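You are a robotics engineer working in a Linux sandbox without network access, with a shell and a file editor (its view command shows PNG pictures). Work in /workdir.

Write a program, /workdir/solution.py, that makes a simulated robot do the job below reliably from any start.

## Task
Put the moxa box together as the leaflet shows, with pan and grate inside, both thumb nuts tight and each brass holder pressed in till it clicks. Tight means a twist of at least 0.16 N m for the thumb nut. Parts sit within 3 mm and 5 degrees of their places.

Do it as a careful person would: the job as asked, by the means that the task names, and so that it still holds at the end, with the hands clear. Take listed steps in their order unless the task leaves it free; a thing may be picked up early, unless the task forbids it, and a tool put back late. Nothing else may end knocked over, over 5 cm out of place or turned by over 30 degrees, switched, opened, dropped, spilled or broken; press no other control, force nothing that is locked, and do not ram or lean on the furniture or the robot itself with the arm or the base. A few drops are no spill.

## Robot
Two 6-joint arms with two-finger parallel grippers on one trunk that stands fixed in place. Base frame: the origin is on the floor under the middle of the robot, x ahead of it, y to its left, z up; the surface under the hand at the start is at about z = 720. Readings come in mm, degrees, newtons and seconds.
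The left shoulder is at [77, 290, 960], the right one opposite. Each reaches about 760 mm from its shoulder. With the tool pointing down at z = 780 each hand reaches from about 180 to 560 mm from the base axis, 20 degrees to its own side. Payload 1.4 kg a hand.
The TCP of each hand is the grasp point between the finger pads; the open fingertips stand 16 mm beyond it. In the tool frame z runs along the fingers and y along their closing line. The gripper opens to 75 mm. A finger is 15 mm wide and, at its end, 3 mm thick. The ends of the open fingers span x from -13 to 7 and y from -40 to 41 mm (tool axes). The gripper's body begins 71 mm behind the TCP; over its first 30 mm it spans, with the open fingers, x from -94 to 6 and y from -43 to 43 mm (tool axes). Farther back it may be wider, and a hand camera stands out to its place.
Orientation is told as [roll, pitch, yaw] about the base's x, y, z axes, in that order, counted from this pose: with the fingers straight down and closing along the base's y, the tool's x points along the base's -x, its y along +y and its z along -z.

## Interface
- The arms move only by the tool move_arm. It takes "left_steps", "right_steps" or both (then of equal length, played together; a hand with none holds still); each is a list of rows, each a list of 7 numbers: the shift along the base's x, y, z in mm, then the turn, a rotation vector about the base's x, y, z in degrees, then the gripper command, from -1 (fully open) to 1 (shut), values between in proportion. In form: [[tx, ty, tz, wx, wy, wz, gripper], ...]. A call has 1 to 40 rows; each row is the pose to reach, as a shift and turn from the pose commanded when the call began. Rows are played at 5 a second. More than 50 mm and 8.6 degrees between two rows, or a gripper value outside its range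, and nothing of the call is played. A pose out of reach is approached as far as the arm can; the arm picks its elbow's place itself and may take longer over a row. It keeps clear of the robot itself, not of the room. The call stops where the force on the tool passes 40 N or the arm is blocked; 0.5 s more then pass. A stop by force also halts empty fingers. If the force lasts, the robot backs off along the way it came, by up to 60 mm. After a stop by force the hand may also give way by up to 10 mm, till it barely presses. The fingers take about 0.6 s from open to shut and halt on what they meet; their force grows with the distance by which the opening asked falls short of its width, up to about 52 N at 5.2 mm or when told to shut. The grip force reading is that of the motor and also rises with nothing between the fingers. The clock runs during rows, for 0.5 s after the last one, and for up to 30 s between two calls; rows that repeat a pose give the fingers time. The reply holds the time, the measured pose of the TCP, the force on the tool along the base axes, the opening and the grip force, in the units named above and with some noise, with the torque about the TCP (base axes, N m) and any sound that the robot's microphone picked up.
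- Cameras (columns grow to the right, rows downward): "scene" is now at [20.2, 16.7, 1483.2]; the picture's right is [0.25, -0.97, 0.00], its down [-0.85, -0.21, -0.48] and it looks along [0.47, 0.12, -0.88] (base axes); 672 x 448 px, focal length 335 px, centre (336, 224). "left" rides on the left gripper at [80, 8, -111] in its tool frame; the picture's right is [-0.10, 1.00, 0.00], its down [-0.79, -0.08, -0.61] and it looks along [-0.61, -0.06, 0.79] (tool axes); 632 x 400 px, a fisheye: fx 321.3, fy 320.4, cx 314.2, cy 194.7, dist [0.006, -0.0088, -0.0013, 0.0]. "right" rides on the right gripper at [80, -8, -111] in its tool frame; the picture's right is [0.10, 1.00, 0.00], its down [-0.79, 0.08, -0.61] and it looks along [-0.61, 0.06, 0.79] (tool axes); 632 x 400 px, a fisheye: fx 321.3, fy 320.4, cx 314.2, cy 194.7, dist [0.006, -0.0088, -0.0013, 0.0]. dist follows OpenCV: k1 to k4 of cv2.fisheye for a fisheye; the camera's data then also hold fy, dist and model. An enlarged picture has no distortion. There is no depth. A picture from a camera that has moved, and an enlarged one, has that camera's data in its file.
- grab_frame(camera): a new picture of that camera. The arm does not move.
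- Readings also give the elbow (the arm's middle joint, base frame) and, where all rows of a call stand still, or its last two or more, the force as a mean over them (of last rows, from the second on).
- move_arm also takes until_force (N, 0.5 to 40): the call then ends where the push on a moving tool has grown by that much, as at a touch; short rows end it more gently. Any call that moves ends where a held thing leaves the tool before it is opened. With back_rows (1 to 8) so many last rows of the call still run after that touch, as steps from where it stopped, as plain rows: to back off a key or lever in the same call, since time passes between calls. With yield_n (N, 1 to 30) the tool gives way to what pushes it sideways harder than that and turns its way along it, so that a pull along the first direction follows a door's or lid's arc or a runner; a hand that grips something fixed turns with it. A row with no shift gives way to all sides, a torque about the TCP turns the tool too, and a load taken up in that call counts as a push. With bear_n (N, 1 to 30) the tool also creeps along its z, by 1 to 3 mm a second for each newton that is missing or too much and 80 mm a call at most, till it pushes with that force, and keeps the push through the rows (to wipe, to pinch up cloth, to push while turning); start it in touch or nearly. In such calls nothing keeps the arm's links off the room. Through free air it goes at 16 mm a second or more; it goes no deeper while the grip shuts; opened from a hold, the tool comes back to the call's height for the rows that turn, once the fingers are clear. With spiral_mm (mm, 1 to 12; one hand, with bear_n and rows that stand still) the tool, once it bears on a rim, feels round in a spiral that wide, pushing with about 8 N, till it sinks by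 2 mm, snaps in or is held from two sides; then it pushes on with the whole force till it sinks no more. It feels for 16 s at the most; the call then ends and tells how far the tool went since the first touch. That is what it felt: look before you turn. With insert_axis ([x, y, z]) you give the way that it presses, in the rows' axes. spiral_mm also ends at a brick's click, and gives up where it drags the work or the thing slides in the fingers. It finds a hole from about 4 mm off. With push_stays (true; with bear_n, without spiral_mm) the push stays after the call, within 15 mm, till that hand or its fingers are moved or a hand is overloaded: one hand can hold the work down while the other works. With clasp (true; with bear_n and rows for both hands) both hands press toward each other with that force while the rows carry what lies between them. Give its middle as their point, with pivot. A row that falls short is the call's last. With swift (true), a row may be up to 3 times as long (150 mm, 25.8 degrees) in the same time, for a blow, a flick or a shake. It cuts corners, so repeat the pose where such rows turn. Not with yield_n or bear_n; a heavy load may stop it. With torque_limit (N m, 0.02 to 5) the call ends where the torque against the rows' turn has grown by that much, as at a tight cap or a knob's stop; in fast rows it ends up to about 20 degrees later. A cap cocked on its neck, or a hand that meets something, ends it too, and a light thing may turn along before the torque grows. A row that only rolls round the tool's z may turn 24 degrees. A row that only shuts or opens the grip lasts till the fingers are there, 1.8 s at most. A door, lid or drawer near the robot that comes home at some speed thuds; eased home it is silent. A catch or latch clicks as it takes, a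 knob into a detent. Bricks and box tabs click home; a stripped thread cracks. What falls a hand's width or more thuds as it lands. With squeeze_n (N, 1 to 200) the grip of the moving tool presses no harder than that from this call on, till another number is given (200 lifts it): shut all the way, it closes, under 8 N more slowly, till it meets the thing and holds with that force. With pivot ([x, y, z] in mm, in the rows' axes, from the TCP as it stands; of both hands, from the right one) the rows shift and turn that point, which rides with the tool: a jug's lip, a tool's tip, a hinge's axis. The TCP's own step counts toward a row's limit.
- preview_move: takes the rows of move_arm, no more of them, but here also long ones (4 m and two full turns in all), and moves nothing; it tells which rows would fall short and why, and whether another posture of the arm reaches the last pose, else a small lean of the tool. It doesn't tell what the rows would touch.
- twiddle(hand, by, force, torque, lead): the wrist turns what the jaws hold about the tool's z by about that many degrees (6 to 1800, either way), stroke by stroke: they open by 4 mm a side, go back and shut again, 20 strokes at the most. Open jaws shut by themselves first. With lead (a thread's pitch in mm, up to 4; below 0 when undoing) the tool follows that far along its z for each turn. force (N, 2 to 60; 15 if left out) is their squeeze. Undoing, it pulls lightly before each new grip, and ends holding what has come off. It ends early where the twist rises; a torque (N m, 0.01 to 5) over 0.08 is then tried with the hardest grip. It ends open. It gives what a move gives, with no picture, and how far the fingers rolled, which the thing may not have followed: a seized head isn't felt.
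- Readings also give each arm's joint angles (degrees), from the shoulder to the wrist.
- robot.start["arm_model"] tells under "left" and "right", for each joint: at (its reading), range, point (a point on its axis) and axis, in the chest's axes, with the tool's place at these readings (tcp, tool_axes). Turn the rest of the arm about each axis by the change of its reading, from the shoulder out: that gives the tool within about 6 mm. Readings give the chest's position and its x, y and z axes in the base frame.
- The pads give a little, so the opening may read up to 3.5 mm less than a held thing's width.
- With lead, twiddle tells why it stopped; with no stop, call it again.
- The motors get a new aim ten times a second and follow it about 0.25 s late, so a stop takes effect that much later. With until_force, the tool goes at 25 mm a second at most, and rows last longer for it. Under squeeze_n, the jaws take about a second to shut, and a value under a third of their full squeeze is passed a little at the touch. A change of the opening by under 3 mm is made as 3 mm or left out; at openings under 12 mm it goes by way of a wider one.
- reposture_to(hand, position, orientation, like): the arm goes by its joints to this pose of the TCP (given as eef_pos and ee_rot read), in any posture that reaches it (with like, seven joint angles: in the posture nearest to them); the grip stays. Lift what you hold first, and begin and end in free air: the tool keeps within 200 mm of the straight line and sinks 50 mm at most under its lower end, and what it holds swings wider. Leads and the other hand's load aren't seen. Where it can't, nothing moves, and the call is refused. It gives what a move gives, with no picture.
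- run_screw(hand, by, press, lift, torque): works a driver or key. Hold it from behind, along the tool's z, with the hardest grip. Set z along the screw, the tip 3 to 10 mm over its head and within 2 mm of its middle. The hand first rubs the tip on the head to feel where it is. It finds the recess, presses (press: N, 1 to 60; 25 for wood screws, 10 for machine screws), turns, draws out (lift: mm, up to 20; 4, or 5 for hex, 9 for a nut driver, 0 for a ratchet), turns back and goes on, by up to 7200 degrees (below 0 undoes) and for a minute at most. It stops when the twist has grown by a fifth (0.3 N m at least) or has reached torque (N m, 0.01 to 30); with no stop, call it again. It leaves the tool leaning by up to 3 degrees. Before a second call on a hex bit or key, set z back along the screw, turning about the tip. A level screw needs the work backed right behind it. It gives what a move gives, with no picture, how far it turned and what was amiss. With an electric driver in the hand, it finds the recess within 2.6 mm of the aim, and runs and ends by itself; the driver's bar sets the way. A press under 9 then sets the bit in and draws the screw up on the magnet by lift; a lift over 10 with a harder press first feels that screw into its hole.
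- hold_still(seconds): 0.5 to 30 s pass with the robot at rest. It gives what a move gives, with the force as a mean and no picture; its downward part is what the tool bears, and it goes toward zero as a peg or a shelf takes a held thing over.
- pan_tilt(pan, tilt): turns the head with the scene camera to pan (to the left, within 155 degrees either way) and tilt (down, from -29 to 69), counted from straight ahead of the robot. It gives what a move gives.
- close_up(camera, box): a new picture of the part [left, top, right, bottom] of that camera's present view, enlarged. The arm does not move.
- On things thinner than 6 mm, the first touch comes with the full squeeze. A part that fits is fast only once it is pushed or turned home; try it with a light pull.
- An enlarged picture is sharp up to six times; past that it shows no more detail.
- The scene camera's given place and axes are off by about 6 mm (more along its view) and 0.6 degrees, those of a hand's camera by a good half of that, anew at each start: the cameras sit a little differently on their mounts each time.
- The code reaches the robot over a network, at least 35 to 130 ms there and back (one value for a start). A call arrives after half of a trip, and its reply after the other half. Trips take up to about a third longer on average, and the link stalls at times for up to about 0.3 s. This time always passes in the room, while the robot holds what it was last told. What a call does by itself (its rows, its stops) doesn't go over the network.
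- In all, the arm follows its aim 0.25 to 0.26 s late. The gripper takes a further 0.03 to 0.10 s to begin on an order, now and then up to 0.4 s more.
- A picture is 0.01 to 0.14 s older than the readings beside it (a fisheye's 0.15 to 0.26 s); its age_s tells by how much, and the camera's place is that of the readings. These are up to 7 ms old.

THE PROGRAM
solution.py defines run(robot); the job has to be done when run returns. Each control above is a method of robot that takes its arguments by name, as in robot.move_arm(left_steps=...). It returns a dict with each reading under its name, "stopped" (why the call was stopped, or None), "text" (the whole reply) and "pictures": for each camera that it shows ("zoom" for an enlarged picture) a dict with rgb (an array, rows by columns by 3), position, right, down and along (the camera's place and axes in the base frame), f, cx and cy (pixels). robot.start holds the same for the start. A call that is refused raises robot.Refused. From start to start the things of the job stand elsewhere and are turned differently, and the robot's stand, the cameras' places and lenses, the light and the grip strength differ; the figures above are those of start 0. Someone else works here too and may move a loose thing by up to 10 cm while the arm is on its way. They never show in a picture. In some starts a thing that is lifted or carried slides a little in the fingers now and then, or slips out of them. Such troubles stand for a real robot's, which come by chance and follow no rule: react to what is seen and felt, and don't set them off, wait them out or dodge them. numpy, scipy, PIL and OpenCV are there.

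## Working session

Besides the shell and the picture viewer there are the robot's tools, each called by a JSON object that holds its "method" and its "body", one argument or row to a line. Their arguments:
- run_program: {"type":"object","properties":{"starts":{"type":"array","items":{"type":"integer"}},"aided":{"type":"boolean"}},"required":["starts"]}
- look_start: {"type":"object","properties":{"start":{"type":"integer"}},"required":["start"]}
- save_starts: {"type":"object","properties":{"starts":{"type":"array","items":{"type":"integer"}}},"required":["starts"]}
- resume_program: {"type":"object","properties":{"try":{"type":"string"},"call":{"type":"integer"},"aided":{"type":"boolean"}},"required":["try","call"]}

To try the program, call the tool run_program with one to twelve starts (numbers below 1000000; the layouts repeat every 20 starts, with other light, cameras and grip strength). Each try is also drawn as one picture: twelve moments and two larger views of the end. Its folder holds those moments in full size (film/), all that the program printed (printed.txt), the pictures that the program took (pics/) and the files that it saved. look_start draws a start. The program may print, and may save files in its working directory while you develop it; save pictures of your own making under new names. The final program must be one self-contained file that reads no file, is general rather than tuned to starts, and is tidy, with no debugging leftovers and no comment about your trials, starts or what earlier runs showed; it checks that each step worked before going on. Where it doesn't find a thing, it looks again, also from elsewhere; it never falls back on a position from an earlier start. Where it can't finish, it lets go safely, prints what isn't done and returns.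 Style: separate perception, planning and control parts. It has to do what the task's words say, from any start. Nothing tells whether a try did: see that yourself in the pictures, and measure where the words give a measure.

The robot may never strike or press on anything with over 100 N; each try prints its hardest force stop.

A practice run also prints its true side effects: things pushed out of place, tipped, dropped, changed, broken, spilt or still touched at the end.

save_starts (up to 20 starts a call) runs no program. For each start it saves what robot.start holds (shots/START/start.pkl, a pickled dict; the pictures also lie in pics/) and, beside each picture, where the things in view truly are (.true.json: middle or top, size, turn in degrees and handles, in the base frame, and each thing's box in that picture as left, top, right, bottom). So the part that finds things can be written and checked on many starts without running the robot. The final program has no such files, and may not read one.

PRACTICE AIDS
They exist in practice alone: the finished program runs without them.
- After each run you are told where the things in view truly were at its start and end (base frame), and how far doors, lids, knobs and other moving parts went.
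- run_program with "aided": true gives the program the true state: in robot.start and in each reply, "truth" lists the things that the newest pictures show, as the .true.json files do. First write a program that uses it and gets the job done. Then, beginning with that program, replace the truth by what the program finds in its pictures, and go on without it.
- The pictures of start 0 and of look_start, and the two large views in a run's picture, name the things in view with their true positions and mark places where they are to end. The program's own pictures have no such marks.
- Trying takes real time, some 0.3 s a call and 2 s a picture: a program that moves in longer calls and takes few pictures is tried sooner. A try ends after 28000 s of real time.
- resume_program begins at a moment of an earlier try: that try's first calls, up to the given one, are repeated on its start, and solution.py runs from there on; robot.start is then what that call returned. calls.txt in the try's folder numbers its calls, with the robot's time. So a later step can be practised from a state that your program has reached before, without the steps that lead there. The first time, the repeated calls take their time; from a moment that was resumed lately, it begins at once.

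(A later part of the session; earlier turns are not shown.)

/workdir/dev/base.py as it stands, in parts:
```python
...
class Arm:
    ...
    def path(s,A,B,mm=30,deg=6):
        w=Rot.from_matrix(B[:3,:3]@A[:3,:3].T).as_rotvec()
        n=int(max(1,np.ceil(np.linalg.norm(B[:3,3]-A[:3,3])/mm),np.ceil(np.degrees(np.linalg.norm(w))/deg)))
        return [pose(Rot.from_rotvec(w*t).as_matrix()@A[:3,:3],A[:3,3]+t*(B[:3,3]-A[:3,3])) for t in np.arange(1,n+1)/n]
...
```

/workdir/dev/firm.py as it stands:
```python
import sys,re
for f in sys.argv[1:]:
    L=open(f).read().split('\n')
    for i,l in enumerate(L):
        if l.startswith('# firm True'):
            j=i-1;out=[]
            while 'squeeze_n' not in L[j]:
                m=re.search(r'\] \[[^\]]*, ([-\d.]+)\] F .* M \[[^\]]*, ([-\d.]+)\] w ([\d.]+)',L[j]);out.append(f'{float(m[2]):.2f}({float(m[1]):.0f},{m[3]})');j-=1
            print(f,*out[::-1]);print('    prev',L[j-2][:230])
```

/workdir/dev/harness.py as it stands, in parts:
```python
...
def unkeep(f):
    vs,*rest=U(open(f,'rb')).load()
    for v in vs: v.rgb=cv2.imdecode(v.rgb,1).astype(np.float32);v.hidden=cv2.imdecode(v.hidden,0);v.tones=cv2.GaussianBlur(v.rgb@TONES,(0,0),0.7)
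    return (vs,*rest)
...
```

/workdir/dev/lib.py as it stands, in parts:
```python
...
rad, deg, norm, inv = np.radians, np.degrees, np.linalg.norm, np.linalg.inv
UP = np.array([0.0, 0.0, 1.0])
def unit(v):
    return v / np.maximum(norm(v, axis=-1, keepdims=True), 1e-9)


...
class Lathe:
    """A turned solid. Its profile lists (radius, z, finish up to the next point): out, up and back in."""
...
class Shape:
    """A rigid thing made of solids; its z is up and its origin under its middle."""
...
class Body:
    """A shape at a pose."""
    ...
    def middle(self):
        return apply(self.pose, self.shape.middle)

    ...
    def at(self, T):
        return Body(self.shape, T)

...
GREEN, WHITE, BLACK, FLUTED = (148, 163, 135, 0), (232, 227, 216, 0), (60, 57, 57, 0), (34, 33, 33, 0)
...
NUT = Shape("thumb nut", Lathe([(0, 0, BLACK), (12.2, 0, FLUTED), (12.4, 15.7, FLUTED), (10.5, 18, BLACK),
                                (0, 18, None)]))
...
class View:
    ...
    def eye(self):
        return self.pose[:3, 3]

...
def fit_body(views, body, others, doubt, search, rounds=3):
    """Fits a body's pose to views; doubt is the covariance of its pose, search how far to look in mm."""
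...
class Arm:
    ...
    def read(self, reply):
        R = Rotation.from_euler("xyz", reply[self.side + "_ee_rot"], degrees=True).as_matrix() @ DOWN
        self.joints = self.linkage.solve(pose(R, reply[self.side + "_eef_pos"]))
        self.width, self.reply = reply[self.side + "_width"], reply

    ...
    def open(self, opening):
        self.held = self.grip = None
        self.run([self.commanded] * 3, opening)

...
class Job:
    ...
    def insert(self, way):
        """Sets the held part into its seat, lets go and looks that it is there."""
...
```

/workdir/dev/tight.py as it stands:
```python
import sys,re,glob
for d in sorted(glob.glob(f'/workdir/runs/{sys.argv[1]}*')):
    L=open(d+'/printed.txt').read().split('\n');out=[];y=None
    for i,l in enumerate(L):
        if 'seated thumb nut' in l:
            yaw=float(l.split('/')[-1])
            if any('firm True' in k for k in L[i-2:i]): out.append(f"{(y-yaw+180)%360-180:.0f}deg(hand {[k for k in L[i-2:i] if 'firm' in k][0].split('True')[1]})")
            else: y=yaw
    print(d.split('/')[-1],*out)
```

```bash
cd /workdir; for d in runs/026*; do python3 dev/firm.py $d/calls.log | grep -v prev; done; python3 dev/tight.py 026; cat tools/ed.py tools/build.py
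```

```text
runs/026_start111/calls.log 0.09(40,23.9) 0.24(38,23.9) 0.20(35,23.9) 0.24(32,23.9) 0.04(29,23.6) 0.22(26,23.6) 0.16(23,23.2) 0.09(20,23.2) 0.20(18,22.9) 0.30(15,23.2) 0.41(12,23.2)
runs/026_start111/calls.log 0.23(69,23.6) 0.29(66,23.6) 0.42(64,23.6)
runs/026_start132/calls.log 0.01(49,24.0) 0.15(46,24.0) 0.12(44,24.0) 0.12(41,24.0) 0.15(38,24.0) 0.14(35,24.0) 0.24(33,24.0) 0.32(30,24.0)
runs/026_start132/calls.log 0.24(70,24.0) 0.29(68,24.0) 0.37(65,24.0)
runs/026_start157/calls.log 0.12(74,24.1) 0.20(72,24.1) 0.38(69,24.1)
runs/026_start157/calls.log 0.17(47,23.8) 0.27(45,23.8) 0.27(42,23.8) 0.28(39,23.8) 0.34(36,23.8)
runs/026_start178/calls.log 0.10(37,23.2) 0.06(35,23.2) 0.22(32,23.2) 0.23(29,23.2) 0.28(26,23.3) 0.30(24,23.4)
runs/026_start178/calls.log 0.14(67,23.3) 0.26(64,23.3) 0.23(61,23.3) 0.32(59,23.3)
runs/026_start33/calls.log 0.04(39,23.8) 0.03(36,23.8) 0.04(33,23.8) 0.08(30,23.8) 0.09(28,23.8) 0.16(24,23.8) 0.36(22,23.8)
runs/026_start33/calls.log 0.19(69,24.1) 0.28(66,24.1) 0.30(64,24.1)
runs/026_start43/calls.log 0.07(34,23.2) 0.05(32,23.2) 0.06(29,23.3) 0.05(27,23.3) 0.34(24,23.2)
runs/026_start43/calls.log 0.22(65,23.5) 0.18(62,23.5) 0.25(60,23.5) 0.27(57,23.5) 0.14(55,23.6) 0.24(52,23.6) 0.39(50,23.6)
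runs/026_start66/calls.log 0.11(35,23.0) 0.08(32,23.0) 0.42(30,23.0)
runs/026_start66/calls.log 0.14(65,23.8) 0.28(62,23.8) 0.29(59,23.8) 0.43(56,23.8)
runs/026_start90/calls.log 0.06(25,23.1) 0.11(22,23.1) 0.09(20,23.1) 0.14(17,23.1) 0.16(14,23.1) 0.15(11,23.1) 0.31(9,23.1)
runs/026_start90/calls.log 0.12(56,23.5) 0.10(53,23.5) 0.33(51,23.5)
026_start111 20deg(hand  33 0.41) 13deg(hand  9 0.42)
026_start132 20deg(hand  24 0.32) 16deg(hand  9 0.38)
026_start157 17deg(hand  9 0.39) 20deg(hand  15 0.35)
026_start178 21deg(hand  18 0.3) 13deg(hand  12 0.32)
026_start33 11deg(hand  21 0.37) 15deg(hand  9 0.31)
026_start43 16deg(hand  15 0.34) 18deg(hand  21 0.4)
026_start66 14deg(hand  9 0.42) 15deg(hand  12 0.43)
026_start90 8deg(hand  21 0.31) 12deg(hand  9 0.34)
def sub(f,*pairs):
    f='/workdir/'+f;s=open(f).read()
    for a,b in zip(pairs[::2],pairs[1::2]):
        assert s.count(a)==1,(f,a,s.count(a));s=s.replace(a,b)
    open(f,'w').write(s)
def cut(f,start,end,new):
    f='/workdir/'+f;s=open(f).read();assert s.count(start)==1,(start,s.count(start));a=s.index(start);b=s.index(end,a+1) if end else len(s)
    open(f,'w').write(s[:a]+new+s[b:])
import glob,sys
out=sys.argv[1] if len(sys.argv)>1 else '/workdir/dev/lib.py'
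open(out,'w').write(''.join(open(f).read() for f in sorted(glob.glob('/workdir/src/*.py'))).rstrip()+'\n')
```

```bash
cd /workdir; grep -n -E "PLAN|missed|lower|held thumb|MISHAP" runs/026_start157/printed.txt | sed -n 1,140p | cut -c1-190
```

```text
8:[51 t38] PLAN l pan [389. 239.] t1 g0.2 pick az-15 ln30 c0.0+0.7 -> seat az-15 ln30 c0.0+0.4 bend53
16:[63 t65] lower short -0.2 [-0.7  0.6]
22:[75 t75] PLAN l grate [394. 399.] t0 g0.4 pick az0 ln30 c0.0+0.7 -> seat az0 ln30 c0.0+0.5 bend47
30:[90 t110] lower short -0.2 [-0.6  1.1]
36:[102 t120] PLAN l lid [544. 299.] t0 g0.1 pick az-15 ln30 c0.0+0.3 -> seat az-15 ln30 c0.0+0.5 bend48
44:[115 t150] lower short 0.3 [-0.2  1. ]
50:[127 t160] PLAN l mb nut [314. 103.] t1 g0.7 pick az7 ln16 c0.1+0.5 -> board az-30 ln15 c0.2+0.4 bend78
55:[136 t202] held thumb nut OK m0.87 n31 moved [ 0.8 -0.9 -0.2] [-1.  -2.2 -0.2] err[-0.2  0.2 -0.7] tilt 2.9/0 yaw -126.8/135.0
56:[137 t202] held thumb nut OK m0.79 n69 moved [-1.1  0.8  1.3] [ 1.1  0.3 -0. ] err[-1.3  1.   0.6] tilt 2.4/0 yaw -126.8/135.0
58:[140 t209] lower short -0.2 [-0.7 -0.2]
60:[152 t218] PLAN l mb nut [398.  17.] t1 g0.7 pick az-29 ln51 c0.0+0.2 -> seat az-30 ln50 c0.0+0.4 bend68
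65:[161 t241] held thumb nut OK m0.97 n23 moved [ 1.1 -0.7  0.4] [-1.5 -2.4 -0.3] err[-0.4  1.4  1.3] tilt 2.9/0 yaw -91.9/134.0
66:[162 t241] held thumb nut OK m0.93 n45 moved [-1.3  0.9  0.4] [ 0.  -0.4  0. ] err[-1.7  2.3  1.8] tilt 3.2/0 yaw -91.9/134.0
68:[164 t246] lower short 5.3 [-0.5 -0.6]
70:[166 t248] held thumb nut OK m0.95 n27 moved [ 2.5 -1.8 -1.5] [ 1.5  2.2 -2.1] err[1.2 0.5 0.4] tilt 3.4/4 yaw -94.1/133.0
71:[167 t248] held thumb nut OK m0.91 n59 moved [-1.7  1.2  0.6] [ 0.1  0.2 -0.1] err[-0.6  1.7  1. ] tilt 3.7/4 yaw -94.1/133.0
72:[167 t248] missed [-0.4  1.2] next [ 0.  -0.5]
74:[169 t254] lower short 5.7 [-0.4  0.3]
76:[171 t256] held thumb nut OK m0.96 n23 moved [ 0.5 -0.3  0.3] [-1.5 -2.2 -0.3] err[-0.3  0.5  0.9] tilt 1.9/1 yaw -94.4/134.0
77:[172 t256] held thumb nut OK m0.94 n47 moved [-1.4  1.   0.5] [ 0.  -0.3 -0. ] err[-1.7  1.5  1.4] tilt 2.1/1 yaw -94.4/134.0
78:[172 t256] missed [-0.4 -0.6] next [1. 0.]
80:[174 t261] lower short 5.9 [0.4 0.1]
82:[176 t263] held thumb nut OK m0.95 n26 moved [ 2.4 -1.8 -1.5] [ 1.7  2.3 -2.2] err[ 0.7 -0.2  0.6] tilt 3.5/4 yaw -96.9/133.0
83:[177 t263] held thumb nut OK m0.92 n56 moved [-1.6  1.1  0.5] [-0.1  0.3 -0. ] err[-0.9  0.9  1.1] tilt 3.7/4 yaw -97.0/133.0
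84:[177 t263] missed [-0.1  0.1] next [1.5 0. ]
86:[179 t268] lower short 5.6 [-3.3  2. ]
88:[181 t270] held thumb nut OK m0.96 n22 moved [ 0.3 -0.2  0.3] [-1.4 -2.4  0. ] err[-1.3  1.4  1.5] tilt 3.2/1 yaw -96.9/133.0
89:[182 t270] held thumb nut OK m0.93 n46 moved [-0.9  0.6  0.2] [0.3 0.5 0. ] err[-2.2  2.   1.7] tilt 2.6/1 yaw -96.9/133.0
90:[182 t270] missed [ 4.9 -2.1] next [1.5 0. ]
92:[184 t276] lower short 5.3 [0.6 0.9]
94:[186 t277] held thumb nut OK m0.96 n22 moved [ 1.2 -0.9 -0.2] [-0.6 -0.7 -0.4] err[-1.4  1.4  0.9] tilt 0.5/3 yaw -97.2/134.0
95:[187 t277] held thumb nut OK m0.94 n46 moved [-1.4  1.   0.4] [ 0.5  0.3 -0.1] err[-2.8  2.4  1.3] tilt 0.2/3 yaw -97.3/134.0
96:[187 t277] missed [-0.1  0. ] next [ 1.5 -0.5]
98:[189 t283] lower short 6.1 [-3.   2.1]
100:[191 t285] held thumb nut OK m0.97 n22 moved [ 1.2 -0.9 -0.3] [-0.4 -0.3 -0.3] err[-1.4  0.9  0.9] tilt 0.9/3 yaw -97.6/134.0
101:[192 t285] held thumb nut OK m0.94 n45 moved [-1.1  0.8  0.3] [ 0.6  0.7 -0. ] err[-2.5  1.6  1.2] tilt 0.2/3 yaw -97.6/134.0
102:[192 t285] missed [ 4.3 -1.8] next [ 1.5 -0.5]
104:[194 t290] lower short 5.6 [-2.2  2.2]
106:[196 t292] held thumb nut OK m0.97 n22 moved [ 0.9 -0.7 -0.2] [-0.5 -0.7 -0.2] err[-1.8  1.9  1.2] tilt 1.2/2 yaw -97.9/134.0
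107:[197 t292] held thumb nut OK m0.94 n46 moved [-1.1  0.8  0.3] [ 0.4  0.4 -0. ] err[-2.9  2.7  1.5] tilt 0.7/2 yaw -97.9/134.0
108:[197 t292] missed [ 2.7 -1.3] next [1.5 0.5]
110:[199 t297] lower short 5.9 [-3.6  2.8]
112:[201 t299] held thumb nut OK m0.97 n22 moved [ 1.  -0.7 -0.2] [-0.5 -0.5 -0.2] err[-1.3  1.6  0.7] tilt 1.2/3 yaw -98.1/134.0
113:[202 t299] held thumb nut OK m0.94 n46 moved [-1.   0.7  0.2] [ 0.5  0.5 -0. ] err[-2.3  2.4  0.9] tilt 0.5/3 yaw -98.1/134.0
114:[202 t299] missed [ 3.6 -0.7] next [1.5 1. ]
116:[204 t305] lower short 4.9 [-0.2  1. ]
118:[206 t307] held thumb nut OK m0.97 n22 moved [ 1.1 -0.8 -0.3] [-0.4 -0.4 -0.2] err[-2.   1.   1.3] tilt 0.4/3 yaw -98.6/133.0
119:[207 t307] held thumb nut OK m0.94 n46 moved [-1.2  0.8  0.3] [ 0.3  0.4 -0. ] err[-3.1  1.9  1.6] tilt 0.4/3 yaw -98.6/133.0
120:[207 t307] missed [-0.8  2.2] next [1.5 0.5]
122:[209 t312] lower short 6.1 [0.6 1.5]
124:[211 t314] held thumb nut OK m0.97 n22 moved [ 1.4 -1.  -0.4] [-0.3 -0.2 -0.4] err[-1.4  0.9  0.7] tilt 0.5/4 yaw -98.7/134.0
125:[212 t314] held thumb nut OK m0.91 n51 moved [-0.5  0.4 -0.2] [ 1.7  2.3 -0.1] err[-1.9  1.3  0.5] tilt 3.3/4 yaw -98.8/134.0
126:[212 t314] missed [-0.8  0.8] next [1.5 0.5]
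128:[214 t319] lower short 5.4 [-3.4  2.1]
130:[216 t321] held thumb nut OK m0.97 n22 moved [ 0.1 -0.1  0.3] [-1.4 -2.2 -0.1] err[-1.5  1.   0.5] tilt 3.0/1 yaw -98.9/134.0
131:[217 t321] held thumb nut OK m0.93 n46 moved [-1.1  0.8  0.3] [ 0.1  0.2 -0. ] err[-2.6  1.7  0.7] tilt 2.8/1 yaw -98.9/134.0
132:[217 t321] missed [ 4.3 -0.1] next [1.5 1. ]
134:[219 t327] lower short 5.9 [-0.3  0.7]
136:[221 t329] held thumb nut OK m0.97 n22 moved [ 1.3 -1.  -0.4] [-0.3 -0.3 -0.4] err[-1.7  1.1  1.2] tilt 0.3/4 yaw -99.1/134.0
137:[222 t329] held thumb nut OK m0.92 n47 moved [-1.3  0.9  0.4] [ 0.5  0.4 -0. ] err[-3.   2.   1.6] tilt 0.9/4 yaw -99.1/134.0
138:[222 t329] missed [0.2 2.2] next [1.5 0.5]
140:[224 t334] lower short 5.6 [0.3 0.2]
142:[226 t336] held thumb nut OK m0.97 n22 moved [ 1.1 -0.8 -0.3] [-0.4 -0.3 -0.2] err[-1.2  1.9  0.2] tilt 0.3/4 yaw -99.6/134.0
143:[227 t336] held thumb nut OK m0.94 n46 moved [-1.1  0.8  0.3] [ 0.3  0.6 -0. ] err[-2.4  2.8  0.5] tilt 0.8/4 yaw -99.6/134.0
144:[227 t336] missed [0.1 1.8] next [ 0.5 -2. ]
146:[229 t342] lower short 4.9 [-3.8  2.5]
148:[231 t343] held thumb nut OK m0.97 n22 moved [ 1.  -0.7 -0.2] [-0.3 -0.4 -0.2] err[-1.5  1.8  0.5] tilt 1.0/2 yaw -99.7/134.0
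149:[232 t343] held thumb nut OK m0.94 n46 moved [-1.   0.7  0.2] [ 0.4  0.5 -0. ] err[-2.5  2.5  0.7] tilt 0.4/2 yaw -99.7/134.0
150:[232 t343] missed [ 4.  -3.7] next [ 0.5 -2. ]
152:[234 t349] lower short 5.5 [-2.8  2.9]
154:[236 t351] held thumb nut OK m0.97 n22 moved [ 1.  -0.8 -0.2] [-0.4 -0.5 -0.2] err[-2.   1.1  1.3] tilt 1.1/2 yaw -99.8/134.0
155:[237 t351] held thumb nut OK m0.94 n47 moved [-1.   0.7  0.3] [ 0.5  0.6 -0. ] err[-3.   1.8  1.6] tilt 0.3/2 yaw -99.9/134.0
156:[237 t351] missed [ 2.1 -3.5] next [1.5 0. ]
158:[240 t359] lower short 4.5 [0.4 0.5]
159:[241 t361] MISHAP the thumb nut doesn't go in
161:[247 t375] lower short -1.1 [-2.4  1.7]
163:[262 t389] PLAN r mb nut [403.  14.] t1 g0.7 pick az37 ln51 c0.0+0.3 -> seat az30 ln50 c0.0+0.4 bend80
168:[271 t412] held thumb nut OK m0.93 n23 moved [ 0.5  0.2 -0.1] [ 0.7 -2.2 -0.6] err[-1.3  1.4  0.3] tilt 2.5/0 yaw -98.2/128.0
169:[272 t412] held thumb nut OK m0.97 n47 moved [-0.   0.  -0.4] [-1.3  2.4 -0. ] err[-1.3  1.4 -0. ] tilt 0.6/0 yaw -98.2/128.0
171:[275 t420] lower short 4.7 [-0.3 -2.2]
173:[277 t422] held thumb nut OK m0.97 n23 moved [0.8 0.4 0.1] [ 0.9 -1.3 -0. ] err[-1.2  0.8 -0.2] tilt 1.5/1 yaw -97.2/129.0
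174:[278 t422] held thumb nut OK m0.97 n47 moved [-0.9 -0.4 -0. ] [-0.9  1.3  0. ] err[-2.1  0.4 -0.2] tilt 0.1/1 yaw -97.1/129.0
175:[278 t422] missed [-0.6  1.8] next [0. 0.]
177:[281 t431] lower short 4.8 [-0.1 -2. ]
179:[283 t433] held thumb nut OK m0.97 n23 moved [ 1.1  0.6 -0.2] [ 0.  -0.5 -0.1] err[-0.7  1.1  0.5] tilt 0.6/1 yaw -97.2/130.0
180:[284 t433] held thumb nut OK m0.97 n47 moved [-1.1 -0.5  0.2] [-0.6  0.9 -0. ] err[-1.8  0.6  0.7] tilt 0.6/1 yaw -97.2/130.0
181:[284 t433] missed [-0.6  0.9] next [ 0.5 -0.5]
183:[287 t441] lower short 5.2 [-2.  -2.3]
185:[289 t443] held thumb nut OK m0.93 n24 moved [ 1.   0.6 -0.3] [-0.5 -1.1 -0.3] err[-1.1  2.   0.5] tilt 1.6/2 yaw -97.5/130.0
186:[290 t443] held thumb nut OK m0.92 n46 moved [-1.3 -0.8  0.5] [1.1 0.5 0.1] err[-2.3  1.2  1. ] tilt 1.2/2 yaw -97.4/130.0
187:[290 t443] missed [2.1 0.4] next [ 0.  -0.5]
189:[293 t452] lower short 5.6 [-3.1 -2. ]
191:[295 t454] held thumb nut OK m0.96 n23 moved [ 1.4  0.8 -0.5] [-0.2  0.1 -0. ] err[-0.8  1.4 -0.3] tilt 0.4/1 yaw -97.4/130.0
192:[296 t454] held thumb nut OK m0.96 n47 moved [-1.4 -0.8  0.4] [-0. -0. -0.] err[-2.1  0.6  0.1] tilt 0.5/1 yaw -97.4/130.0
193:[296 t454] missed [ 2.2 -0.3] next [ 0.  -0.5]
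195:[299 t462] lower short 4.9 [-1.1 -2. ]
197:[301 t464] held thumb nut OK m0.98 n23 moved [ 1.3  0.6 -0. ] [ 0.8 -1.1 -0.1] err[-0.9  1.8  0.1] tilt 1.4/1 yaw -97.4/130.0
198:[302 t464] held thumb nut OK m0.96 n47 moved [-1.1 -0.6  0.1] [-0.6  1.2 -0. ] err[-2.   1.3  0.2] tilt 0.3/1 yaw -97.4/130.0
199:[302 t464] missed [-0.7 -0.4] next [ 0.5 -1. ]
201:[304 t470] lower short 5.9 [-3.1 -1.5]
203:[306 t472] held thumb nut OK m0.92 n23 moved [ 0.5  0.3 -0.2] [-0.4 -1.7 -0.6] err[-1.   1.2  0.7] tilt 2.0/1 yaw -98.3/130.0
204:[307 t472] held thumb nut OK m0.96 n47 moved [-0.3 -0.2  0.1] [ 0.3  1.7 -0.2] err[-1.3  0.9  0.9] tilt 0.4/1 yaw -98.5/130.0
205:[307 t472] missed [ 2.1 -1.4] next [ 0.  -1.5]
207:[310 t480] lower short 5.4 [-4.1 -2.9]
209:[312 t482] held thumb nut OK m0.90 n24 moved [ 0.5  0.4 -0.3] [-0.7 -1.4 -0.5] err[-1.3  1.4  0.2] tilt 2.4/2 yaw -98.9/130.0
210:[313 t482] held thumb nut OK m0.97 n47 moved [-0.7 -0.5  0.4] [ 0.8  1.3 -0.1] err[-2.1  0.9  0.6] tilt 1.2/2 yaw -99.0/130.0
211:[313 t482] missed [ 2.1 -0.3] next [ 0.  -1.5]
213:[315 t488] lower short 5.4 [-4.5 -2.3]
215:[317 t490] held thumb nut OK m0.92 n24 moved [ 0.9  0.6 -0.4] [-0.6 -1.2  0.2] err[-0.8  1.2  0.6] tilt 1.9/1 yaw -98.6/130.0
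216:[318 t490] held thumb nut OK m0.96 n48 moved [-1.1 -0.7  0.5] [0.7 0.9 0. ] err[-1.9  0.5  1.1] tilt 1.0/1 yaw -98.5/130.0
217:[318 t490] missed [ 1.7 -1.4] next [-0.5 -1.5]
219:[320 t495] lower short 5.4 [-3.4 -0.8]
221:[322 t497] held thumb nut OK m0.97 n23 moved [ 1.5  0.8 -0.4] [-0.1 -0.1 -0. ] err[-0.9  1.3 -0.2] tilt 0.6/1 yaw -98.6/130.0
222:[323 t497] held thumb nut OK m0.95 n48 moved [-1.4 -0.8  0.3] [-0.1 -0.  -0. ] err[-2.3  0.5  0.1] tilt 0.6/1 yaw -98.6/130.0
223:[323 t497] missed [-0.7 -3. ] next [ 0. -1.]
225:[325 t502] lower short 5.1 [-3.8 -1.6]
227:[327 t504] held thumb nut OK m0.96 n23 moved [ 1.3  0.8 -0.4] [-0.3  0.1  0.1] err[-1.8  1.5 -0.3] tilt 0.5/1 yaw -98.4/130.0
228:[328 t504] held thumb nut OK m0.97 n48 moved [-1.2 -0.7  0.4] [0.4 0.2 0. ] err[-3.   0.7  0.1] tilt 0.5/1 yaw -98.4/130.0
229:[328 t504] missed [ 0.3 -1.1] next [-2.  -0.5]
231:[331 t513] lower short 4.3 [-2.4 -1.3]
233:[333 t515] held thumb nut OK m0.96 n23 moved [ 1.4  0.8 -0.4] [-0.1 -0.1  0. ] err[-1.3  1.7  0.2] tilt 0.6/1 yaw -98.4/130.0
234:[334 t515] held thumb nut OK m0.96 n48 moved [-1.3 -0.7  0.3] [-0.2  0.3 -0. ] err[-2.6  1.   0.4] tilt 0.5/1 yaw -98.4/130.0
235:[334 t515] missed [-3.3 -0.8] next [1.  1.5]
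237:[338 t524] lower short -0.8 [-0.5 -0.5]
253:[448 t813] PLAN l mb nut [301.  14.] t87 g0.8 pick az14 ln-3 c0.1+0.2 -> board az90 ln-9 c3.7+0.4 bend111
258:[457 t841] held thumb nut OK m0.96 n25 moved [ 0.4  1.2 -0.9] [ 0.3 -0.4 -0.4] err[-0.9  0.1 -1.1] tilt 81.8/81 yaw -187.7/1.0
259:[458 t841] held thumb nut OK m0.90 n55 moved [-0.1 -0.1  0.7] [-0.1 -0.1 -0.7] err[-1.  -0.  -0.4] tilt 81.6/81 yaw -187.5/1.0
261:[462 t849] lower short -0.8 [ 1.3 -0.6]
263:[474 t858] PLAN l mb nut [368. 261.] t87 g1.0 pick az-92 ln-22 c0.2+0.3 -> seat az-15 ln65 c0.0+0.4 bend107
268:[484 t885] held thumb nut FAIL m0.00 n0 moved [0. 0. 0.] [ 0. -0.  0.] err[ 0.7  1.  -0. ] tilt 0.6/2 yaw -107.7/96.0
269:[485 t885] held thumb nut FAIL m0.00 n0 moved [0. 0. 0.] [ 0. -0.  0.] err[ 0.7  1.  -0. ] tilt 0.6/2 yaw -107.7/96.0
270:[485 t885] MISHAP the thumb nut doesn't show in the hand
272:[491 t901] lower short -0.6 [ 0.8 -0.6]
274:[506 t915] PLAN l mb nut [366. 260.] t87 g1.0 pick az-92 ln-17 c0.2+0.3 -> seat az-60 ln70 c0.2+0.4 bend94
279:[516 t942] held thumb nut OK m0.92 n34 moved [ 0.3 -0.5  0.5] [ 0.1 -0.7  0. ] err[ 1.1 -0.5  0.8] tilt 0.9/1 yaw -151.4/52.0
280:[517 t942] held thumb nut OK m0.97 n70 moved [-0.7  1.7 -0.2] [ 0.2 -0.7 -0. ] err[0.4 1.2 0.5] tilt 1.6/1 yaw -151.4/52.0
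282:[522 t955] lower short -0.7 [-1.4 -1. ]
297:[605 t1209] PLAN r holder [428. -69.] t0 g0.3 pick az32 ln50 c0.0+0.2 -> seat az30 ln50 c0.0+1.0 bend62
305:[622 t1250] lower short -0.2 [-0.5 -3. ]
312:[636 t1264] PLAN l holder [ 392. -177.] t1 g0.3 pick az-47 ln35 c0.0+0.2 -> seat az-15 ln35 c0.0+1.0 bend53
```

```bash
cd /workdir; cat dev/u17.py; echo ------; cat dev/u18.py; echo -----; cat dev/u16.py; echo ----; cat dev/u14.py; cat dev/util.py; nproc
```

```text
import sys,glob; sys.path.insert(0,'/workdir/dev')
import harness as H
from util import *
for run,off in (('025_start0',(-1.5,1.7)),('025_start1',(-2,1)),('025_start2',(-1.5,1.5))):
    fs=sorted(glob.glob(f'runs/{run}/fits/*_held.pkl'))
    for i,f in enumerate(fs):
        views,body,others,args,truth=H.unkeep(f)
        if body.shape not in (HOLDER,STICK) or body.middle[2]<800 or body.middle[0]<500: continue
        if i+1<len(fs) and int(fs[i+1].split('/')[-1][:4])-int(f.split('/')[-1][:4])<=1: first=views;continue
        fit=fit_body(views,body,others,*args);part=body.at(fit.pose);err=part.middle-truth[0]
        lid=[b for b in others if b.shape is LID][0]
        box=[b for b in others if b.shape is BOX][0]
        base=(lid.middle-box.middle)[:2]
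        foot=part.middle-part.axis*part.shape.height/2*np.sign(part.axis[2])
        out=f"{f.split('/')[-1][:4]} {body.shape.name[-6:]} {'L' if views[0].eye[1]>part.middle[1]-40 else 'R'} err{err.round(1)} t{deg(part.tilt):.1f}/{truth[1]} old{(err[:2]-(base-off)).round(1)}"
        for name,vs in (('zoom',views),('whole',first)):
            t=time.time();g=fit_body(vs,lid,[b for b in others if b is not lid]+[part],spreads([1.5,1.5,0.4],[0.1,0.1,0.4]),3.5)
            sh=apply(g.pose@inv(lid.pose),foot*[1,1,0]+UP*804)-(foot*[1,1,0]+UP*804)
            out+=f" | lid {name} {sh.round(1)} m{g.match:.2f} n{g.count:.0f} new{(err[:2]-(base+sh[:2]-off)).round(1)}"
        if body.shape is STICK:
            h=min((b for b in others if b.shape is HOLDER),key=lambda b:norm(b.middle-foot))
            g=fit_body(views,h,[b for b in others if b is not h]+[part],spreads([1.5,1.5,0.4],0.1),3.5)
            sh=(g.pose-h.pose)[:3,3];out+=f" | holder {sh.round(1)} m{g.match:.2f} n{g.count:.0f} new{(err[:2]-(base+sh[:2]-off)).round(1)}"
        print(out)
------
import sys,glob; sys.path.insert(0,'/workdir/dev')
import harness as H
from util import *
from lib import PAPER,BAND,HERB
data={k:[] for k in ('find','held','seated')}
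for run in ('025_start0','025_start1','025_start2','024_start16'):
    for f in sorted(glob.glob(f'runs/{run}/fits/*.pkl')):
        if int(f.split('/')[-1][:4])<490: continue
        d=H.unkeep(f)
        if d[1].shape is STICK and d[4] and d[4][1]<5: data[f[:-4].split('_')[-1]].append(d)
def stick(r,rb,lo=15.3,hi=20.5,c=1.3,rc=8):
    return Shape("moxa stick", Lathe([(0,0,HERB),(rc,0,HERB),(r,c,PAPER),(r,lo-.01,BAND),(rb,lo,BAND),(rb,hi,BAND),(r,hi+.01,PAPER),(r,90-hi-.01,BAND),(rb,90-hi,BAND),(rb,90-lo,BAND),(r,90-lo+.01,PAPER),(r,90-c,HERB),(rc,90,HERB),(0,90,None)])) if rb!=r else \
      Shape("moxa stick", Lathe([(0,0,HERB),(rc,0,HERB),(r,c,PAPER),(r,lo,BAND),(r,hi,PAPER),(r,90-hi,BAND),(r,90-lo,PAPER),(r,90-c,HERB),(rc,90,HERB),(0,90,None)]))
for p in eval(sys.argv[1]):
    S=stick(*p);out=str(p)
    for k,ds in data.items():
        E=[]
        for views,body,others,args,truth in ds:
            b=Body(S,body.pose);fit=fit_body(views,b,others,*args);b=b.at(fit.pose)
            E.append(np.r_[b.middle-truth[0],deg(b.tilt if b.tilt<1.5 else np.pi-b.tilt)-truth[1],fit.match])
        out+=f' | {k} {np.mean(E,0)} sd {np.std(E,0)[:4]}'
    print(out,flush=True)
-----
from u14 import *
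arms=ARMS
def pickable(sc,p):
    opts=[(g.cost+s.cost,s) for a in arms for g in grips(p.shape) for s in pick_stops(sc,a,g,p).values()]
    return cheapest(opts,lambda s:s.crowding)[0]
rng=np.random.default_rng(0)
for shape,tilt in ((NUT,90),(HOLDER,81),(STICK,90)):
  for where in ('edge','box','any'):
    res=[]
    while len(res)<16:
        y0=rng.choice([50,150,200]);sc=Scene(pose(at=(488,y0,720)));KEEP(y0);yaw=rng.uniform(0,6.28)
        if where!='any' and rng.random()<.7: yaw=np.pi/2*rng.choice([-1,1])+rng.normal()*.25
        R=rot_z(yaw)@rot_y(rad(tilt));y=y0+rng.uniform(-200,200)
        b=Body(shape,pose(R,-R@shape.middle))
        if where=='edge': at=(328-b.skin[:,0].max()-.5,y,760)
        elif where=='box': at=(568-74.5-b.skin[:,0].max()-.5,y0+rng.uniform(-70,70),760)
        else: at=(rng.uniform(260,640),y0+rng.uniform(-400,300),760)
        b=rested(sc,b.at(shifted(b.pose,at)))
        if not sc.has_room(b) or b.middle[2]>755 or min(o.distance(b.skin).min() for o in sc.fixtures)<-1: continue
        sc.loose[b]=1;c=pickable(sc,b);res.append(c)
        if c==np.inf: print('   no',shape.name,where,y0,b.middle.round(),round(deg(wrap(yaw))))
    print(shape.name,where,np.round(res,1),flush=True)
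----
from fake import *
class PArm:
    def __init__(s,side): s.side=side;s.linkage=Linkage(side);s.model=Calibration(s.linkage,np.eye(4));s.held=None;s.setbacks=[]
ARMS=[PArm('left'),PArm('right')]
def KEEP(y0):
    for a,o in zip(ARMS,ARMS[::-1]): o.linkage.keep_off(parking(y0,a.side)[:3,3])
SH={'pan':PAN,'grate':GRATE,'lid':LID,'nut':NUT,'holder':HOLDER,'stick':STICK}
def truth_scene(n,rng):
    th={}
    for c in ('scene','left','right'):
        for t in json.load(open(f'shots/{n}/pics/000_{c}.true.json'))['things']: th[(t['name'],*t['centre'])]=t
    th=list(th.values());y0=[t for t in th if 'board' in t['name']][0]['centre'][1];sc=Scene(pose(at=(488,y0,720)))
    KEEP(y0)
    for t in th:
        s=SH.get(t['name'].split()[-1])
        if not s: continue
        R=rot_z(rad(t['yaw']+90)) if s in PLATES else rot_z(np.pi if s is NUT else rng.uniform(0,6.28))@rot_y(rad(t['tilt']))
        b=Body(s,pose(R,np.array(t['centre'])-R@s.middle));sc.loose[b if s is STICK else rested(sc,b)]=1.
    return sc
def show(w):
    f=lambda T:f"az{deg(heading(-T[:3,0]+T[:3,2]*T[2,0]*0)):.0f} ln{deg(angle_between(T[:3,2],-UP))*np.sign(-T[2,0]):.0f}"
    return f"{w.arm.side[0]} {w.part.shape.name[-6:]} {w.part.middle[:2].round()} t{deg(w.part.tilt):.0f} g{w.grip.cost:.1f} pick {f(w.pick.tool)} c{w.pick.cost:.1f}+{w.pick.crowding:.1f} -> {'seat' if w.seat else 'board'} {f(w.drop.tool)} c{w.drop.cost:.1f}+{w.drop.crowding:.1f} bend{deg(w.arm.linkage.solve(w.drop.tool)[2]-Linkage.KINK):.0f}"
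if __name__=='__main__':
  arms=ARMS
  for n in sys.argv[1:]:
    sc=truth_scene(n,np.random.default_rng(int(n)));print('start',n,sc.pose[1,3],len(sc.loose))
    for seat in sc.seats:
        for k in range(5):
            t=time.time();w=next_transfer(sc,arms,seat)
            if not w: print('  NONE',seat.shape.name);break
            print(f'  {time.time()-t:.1f}s',show(w));sc.loose.pop(w.part)
            if w.seat is seat: break
            b=w.part.at(w.drop.tool@w.grip.hold)
            if not w.seat and b.shape.round:
                R=rot_z(heading(b.axis))@rot_y(0 if b.tilt<.6 else rad(81) if b.tilt<2.2 else np.pi);b=rested(sc,b.at(pose(R,b.middle-R@b.shape.middle)))
            sc.loose[b]=1.
        seat.part=sc.goal(seat)
import sys,json,pickle,time; sys.path.insert(0,'/workdir/dev')
import lib
from lib import *
np.set_printoptions(precision=2,suppress=True,linewidth=170)
def draw(view,bodies,others=(),k=2,crop=None,name=None,spacing=5):
    e=Edges(view,3,*expected_edges(view,bodies,list(others),spacing))
    im=cv2.resize(view.rgb.clip(0,255).astype(np.uint8)[:,:,::-1],None,fx=k,fy=k,interpolation=cv2.INTER_CUBIC)
    cs,_=cv2.findContours(cv2.resize(view.hidden,None,fx=k,fy=k,interpolation=cv2.INTER_NEAREST),cv2.RETR_LIST,cv2.CHAIN_APPROX_NONE)
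    cv2.drawContours(im,cs,-1,(255,0,255),1)
    for p,m in zip(e.pixels,e.match(np.zeros(len(e)),max(1,.4*view.scale(bodies[0].middle))) if len(e) else []):
        cv2.circle(im,tuple(np.rint(((p+.5)*k-.5)*16).astype(int)),16,(255,60,0) if m>0.4 else (0,0,255),-1,cv2.LINE_AA,4)
    if crop is not None: im=im[int(crop[1]*k):int(crop[3]*k),int(crop[0]*k):int(crop[2]*k)]
    if name: cv2.imwrite(name,im)
    return im
def tile(ims,cols,name):
    h=max(i.shape[0] for i in ims);w=max(i.shape[1] for i in ims)
    M=np.zeros((h*((len(ims)+cols-1)//cols),w*cols,3),np.uint8)
    for k,i in enumerate(ims): M[k//cols*h:k//cols*h+i.shape[0],k%cols*w:k%cols*w+i.shape[1]]=i
    cv2.imwrite(name,M)
def loadpic(path):
    d=json.load(open(path.replace('.png','.json')));d['rgb']=cv2.imread(path)[:,:,::-1];return d
def fixtures(y0):
    return [Body(lib.BOARD,pose(at=(488,y0,720))),Body(lib.BOX,pose(at=(568,y0,734))),Body(lib.CLEATS,pose(at=(568,y0,734)))]+[Body(lib.STAND,pose(at=(478,y0-205-63*i,734))) for i in range(4)]
def homes(y0):
    return [Body(lib.LID,pose(at=(543,y0+250,734))),Body(lib.PAN,pose(at=(388,y0+190,734))),Body(lib.GRATE,pose(at=(393,y0+350,734)))]+[Body(lib.STICK,pose(at=(478,y0-205-63*i,734))) for i in range(4)]
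def table(y0=0): return Body(lib.BOOTH,pose(at=(488,150,720)))
FING=np.array([(x,t,z) for x,ts,z in [(9,(-2,5),18),(-7,(-2,5),18),(9,(-2,24),-48),(9,(-2,25),-71),(-88,(-2,22),-46),(-88,(-2,22),-71)] for t in ts],float)
def hidehand(v,T,w):
    for s in (-1,1): v.hide(apply(T,(FING+[0,w/2,0])*[1,s,1]))
    v.hide(apply(T,[(x,y,z) for x in (-94,8) for y in (-52,0,52) for z in (-56,-101)]))
    if v.fisheye:
        yy,xx=np.mgrid[:400,:632];v.hidden[np.hypot(xx-314,yy-195)>335]=1
2
```

```bash
cd /workdir; cat > dev/u19.py <<'E'
import sys,glob; sys.path.insert(0,'/workdir/dev')
import harness as H
from util import *
from lib import BLACK,FLUTED
data=[]
for d in sorted(glob.glob('runs/02[56]*')):
    last=None;n=0
    for f in sorted(glob.glob(d+'/fits/*_held.pkl')):
        raw=open(f,'rb').read()
        x=H.unkeep(f) if b'NUT' in raw else None
        if not x or x[1].shape is not NUT or not x[4] or x[0][0].fisheye: continue
        key=(round(x[0][0].eye[0]/25),round(x[0][0].eye[1]/25))
        n=n+1 if key==last else 0;last=key
        if n<2: data.append((f,x))
def nut(r0,r1,h=15.7,rt=10.5,H=18):
    return Shape("thumb nut", Lathe([(0,0,BLACK),(r0,0,FLUTED),(r1,h,FLUTED),(rt,H,BLACK),(0,H,None)]))
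for f,(views,body,others,args,truth) in data:
    v=views[0];ray=unit(body.middle-v.eye);hz=unit(ray*[1,1,0]);out=f"{f[5:18]} {f.split('/')[-1][:4]} z{body.middle[2]:.0f} el{deg(np.arcsin(-ray[2])):4.0f}"
    for p in eval(sys.argv[1]):
        b=Body(nut(*p),body.pose);fit=fit_body(views,b,others,*args);e=b.at(fit.pose).middle-truth[0]
        out+=f" | {e@hz:5.1f} {e@np.cross(UP,hz):5.1f} {e[2]:5.1f} m{fit.match:.2f}"
    print(out,flush=True)
E
python3 dev/u19.py "[(12.2,12.4),(12.4,12.4),(12.5,12.5),(12.5,12.5,16,10.8)]"
```

```text
025_start0/fi 0141 z842 el  33 |  -0.9  -0.1   1.1 m0.87 |   0.3  -0.1   0.5 m0.89 |   1.1  -0.1   0.0 m0.90 |   1.4  -0.1  -0.3 m0.90
025_start0/fi 0240 z781 el  49 |   0.5  -0.3  -1.2 m0.84 |   0.7  -0.2  -1.6 m0.84 |   1.2  -0.3  -2.2 m0.83 |   2.2  -0.3  -3.2 m0.84
025_start0/fi 0266 z832 el -10 |  -2.2   1.0  -0.0 m0.97 |  -1.0   1.0   0.2 m0.99 |  -0.4   1.0   0.4 m0.99 |   0.2   1.0   0.4 m0.99
025_start1/fi 0155 z841 el  33 |   0.4  -1.0  -0.1 m0.86 |   1.0  -1.0  -0.4 m0.87 |   1.6  -1.0  -0.7 m0.87 |   2.1  -1.0  -1.2 m0.88
025_start1/fi 0258 z843 el  33 |  -0.9  -0.4   0.8 m0.84 |   0.1  -0.4   0.3 m0.86 |   0.7  -0.4  -0.1 m0.86 |   1.1  -0.4  -0.4 m0.86
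025_start2/fi 0171 z842 el  34 |  -0.8  -0.5   1.6 m0.87 |   0.1  -0.5   1.1 m0.88 |   0.8  -0.5   0.7 m0.89 |   1.2  -0.5   0.4 m0.88
025_start2/fi 0296 z768 el  34 |  -0.6   0.8   0.8 m0.84 |   0.4   0.8   0.2 m0.86 |   1.1   0.8  -0.1 m0.87 |   1.5   0.8  -0.5 m0.86
025_start2/fi 0324 z841 el  34 |   0.2  -0.2   1.0 m0.85 |   1.1  -0.2   0.5 m0.86 |   1.8  -0.2   0.1 m0.87 |   2.4  -0.3  -0.4 m0.88
026_start111/ 0140 z835 el  10 |  -1.8   0.8   0.7 m0.93 |  -0.4   0.8   0.4 m0.94 |   0.5   0.8   0.2 m0.94 |   0.2   0.8   0.3 m0.94
026_start111/ 0147 z835 el  12 |  -0.9   0.6   1.2 m0.92 |   0.4   0.6   0.9 m0.94 |   1.3   0.6   0.7 m0.94 |   1.1   0.6   0.8 m0.94
026_start111/ 0294 z775 el  64 |   1.0  -0.1  -1.2 m0.82 |   1.1  -0.1  -1.7 m0.84 |   1.3  -0.1  -2.1 m0.81 |   2.1  -0.1  -3.5 m0.83
026_start111/ 0318 z844 el -13 |  -0.1   0.6   0.3 m0.97 |   0.6   0.5   0.5 m0.98 |   0.8   0.5   0.5 m0.98 |   2.0   0.5   0.7 m0.98
026_start111/ 0325 z835 el -14 |  -0.7   3.4  -0.0 m0.93 |   0.1   3.4   0.3 m0.97 |   0.5   3.4   0.4 m0.97 |   1.4   3.4   0.5 m0.97
026_start132/ 0176 z842 el   9 |  -1.1   0.5   0.9 m0.95 |   0.3   0.5   0.6 m0.96 |   1.2   0.5   0.5 m0.96 |   1.1   0.5   0.5 m0.96
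026_start132/ 0183 z834 el  13 |  -0.7   0.9   0.6 m0.93 |   0.4   0.9   0.4 m0.94 |   1.0   1.0   0.3 m0.94 |   0.4   1.0   0.7 m0.94
026_start132/ 0296 z842 el  34 |   1.1   1.0   0.3 m0.86 |   2.1   1.0  -0.3 m0.86 |   2.7   1.0  -0.6 m0.86 |   3.1   1.0  -1.0 m0.86
026_start157/ 0137 z774 el  43 |  -1.7   0.1   0.6 m0.79 |  -0.7   0.1  -0.1 m0.82 |  -0.2   0.1  -0.5 m0.80 |   0.4   0.1  -1.2 m0.82
026_start157/ 0162 z843 el   9 |  -2.7   1.0   1.8 m0.93 |  -1.2   1.0   1.4 m0.95 |  -0.3   1.0   1.2 m0.95 |  -0.6   1.0   1.3 m0.95
026_start157/ 0167 z834 el  14 |  -1.4   1.1   1.0 m0.91 |  -0.4   1.1   0.8 m0.91 |   0.2   1.1   0.7 m0.91 |   0.2   1.1   0.6 m0.91
026_start157/ 0272 z841 el  10 |  -0.4   1.9  -0.0 m0.97 |   1.1   1.9  -0.3 m0.97 |   2.0   1.9  -0.5 m0.97 |   1.6   1.9  -0.4 m0.97
026_start157/ 0278 z837 el  10 |  -1.6   1.5  -0.2 m0.97 |  -0.3   1.5  -0.4 m0.97 |   0.5   1.5  -0.6 m0.97 |   0.3   1.5  -0.5 m0.97
026_start157/ 0284 z838 el  10 |  -1.2   1.4   0.7 m0.97 |   0.1   1.4   0.5 m0.97 |   0.9   1.4   0.3 m0.96 |   0.8   1.4   0.4 m0.96
026_start157/ 0290 z836 el   9 |  -1.3   2.3   1.0 m0.92 |  -0.1   2.3   0.8 m0.96 |   0.8   2.3   0.7 m0.95 |   0.6   2.3   0.7 m0.95
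026_start157/ 0296 z837 el  10 |  -1.4   1.7   0.1 m0.96 |  -0.2   1.7  -0.1 m0.97 |   0.7   1.7  -0.3 m0.97 |   0.5   1.7  -0.2 m0.96
026_start157/ 0458 z773 el  65 |  -0.2   1.0  -0.4 m0.90 |   0.0   0.9  -1.0 m0.89 |   0.2   0.9  -1.4 m0.88 |   0.8   0.9  -2.5 m0.87
026_start157/ 0485 z842 el  -5 |   0.3   1.2  -0.0 m0.00 |   0.3   1.2  -0.0 m0.00 |   0.3   1.2  -0.0 m0.00 |   0.3   1.2  -0.0 m0.00
026_start157/ 0517 z843 el -10 |  -0.9   0.9   0.5 m0.97 |   0.3   0.9   0.8 m0.98 |   1.0   0.9   0.9 m0.98 |   1.4   0.9   0.9 m0.99
026_start178/ 0128 z843 el  28 |  -1.6  -0.2   0.9 m0.89 |  -0.7  -0.3   0.5 m0.90 |  -0.1  -0.3   0.2 m0.90 |   0.4  -0.2  -0.1 m0.90
026_start178/ 0230 z842 el  34 |   0.1  -0.0   1.6 m0.85 |   0.8  -0.1   1.2 m0.82 |   1.4  -0.1   0.9 m0.83 |   1.8  -0.1   0.5 m0.84
026_start33/f 0148 z841 el  34 |  -0.7   0.4   0.7 m0.89 |   0.5   0.4   0.0 m0.89 |   1.1   0.4  -0.3 m0.90 |   1.5   0.4  -0.7 m0.90
026_start33/f 0249 z842 el  34 |   0.5   1.1   0.7 m0.89 |   1.5   1.1   0.1 m0.89 |   2.1   1.1  -0.2 m0.90 |   2.5   1.0  -0.6 m0.90
026_start43/f 0152 z841 el  21 |  -0.9   0.6   0.9 m0.94 |   0.3   0.6   0.5 m0.96 |   0.9   0.6   0.3 m0.96 |   1.1   0.7   0.1 m0.96
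026_start43/f 0253 z843 el  33 |  -0.1   0.7  -0.5 m0.82 |   0.6   0.6  -0.8 m0.80 |   1.3   0.6  -1.2 m0.83 |   1.8   0.6  -1.6 m0.83
026_start66/f 0162 z840 el  27 |  -1.7  -0.3   1.2 m0.94 |  -0.7  -0.3   0.7 m0.94 |   0.0  -0.3   0.4 m0.95 |   0.4  -0.3   0.2 m0.94
026_start66/f 0167 z839 el  26 |  -1.7   0.6   0.9 m0.94 |  -0.6   0.6   0.4 m0.95 |   0.1   0.7   0.2 m0.95 |   0.5   0.6  -0.1 m0.94
026_start66/f 0268 z842 el  32 |  -0.5   0.6  -0.0 m0.88 |   0.6   0.6  -0.6 m0.87 |   1.2   0.6  -0.9 m0.87 |   1.8   0.6  -1.3 m0.88
026_start90/f 0146 z839 el  14 |  -0.0  -0.6   0.6 m0.89 |   0.8  -0.6   0.5 m0.90 |   1.4  -0.6   0.3 m0.89 |   1.6  -0.6   0.2 m0.89
026_start90/f 0153 z834 el  15 |  -0.8  -0.5   0.0 m0.89 |   0.3  -0.6  -0.2 m0.89 |   0.9  -0.5  -0.4 m0.89 |   1.0  -0.5  -0.4 m0.90
026_start90/f 0254 z842 el  33 |  -0.8   0.9   0.0 m0.85 |   0.6   0.8  -0.7 m0.87 |   1.2   0.9  -1.0 m0.87 |   1.7   0.8  -1.5 m0.88
```

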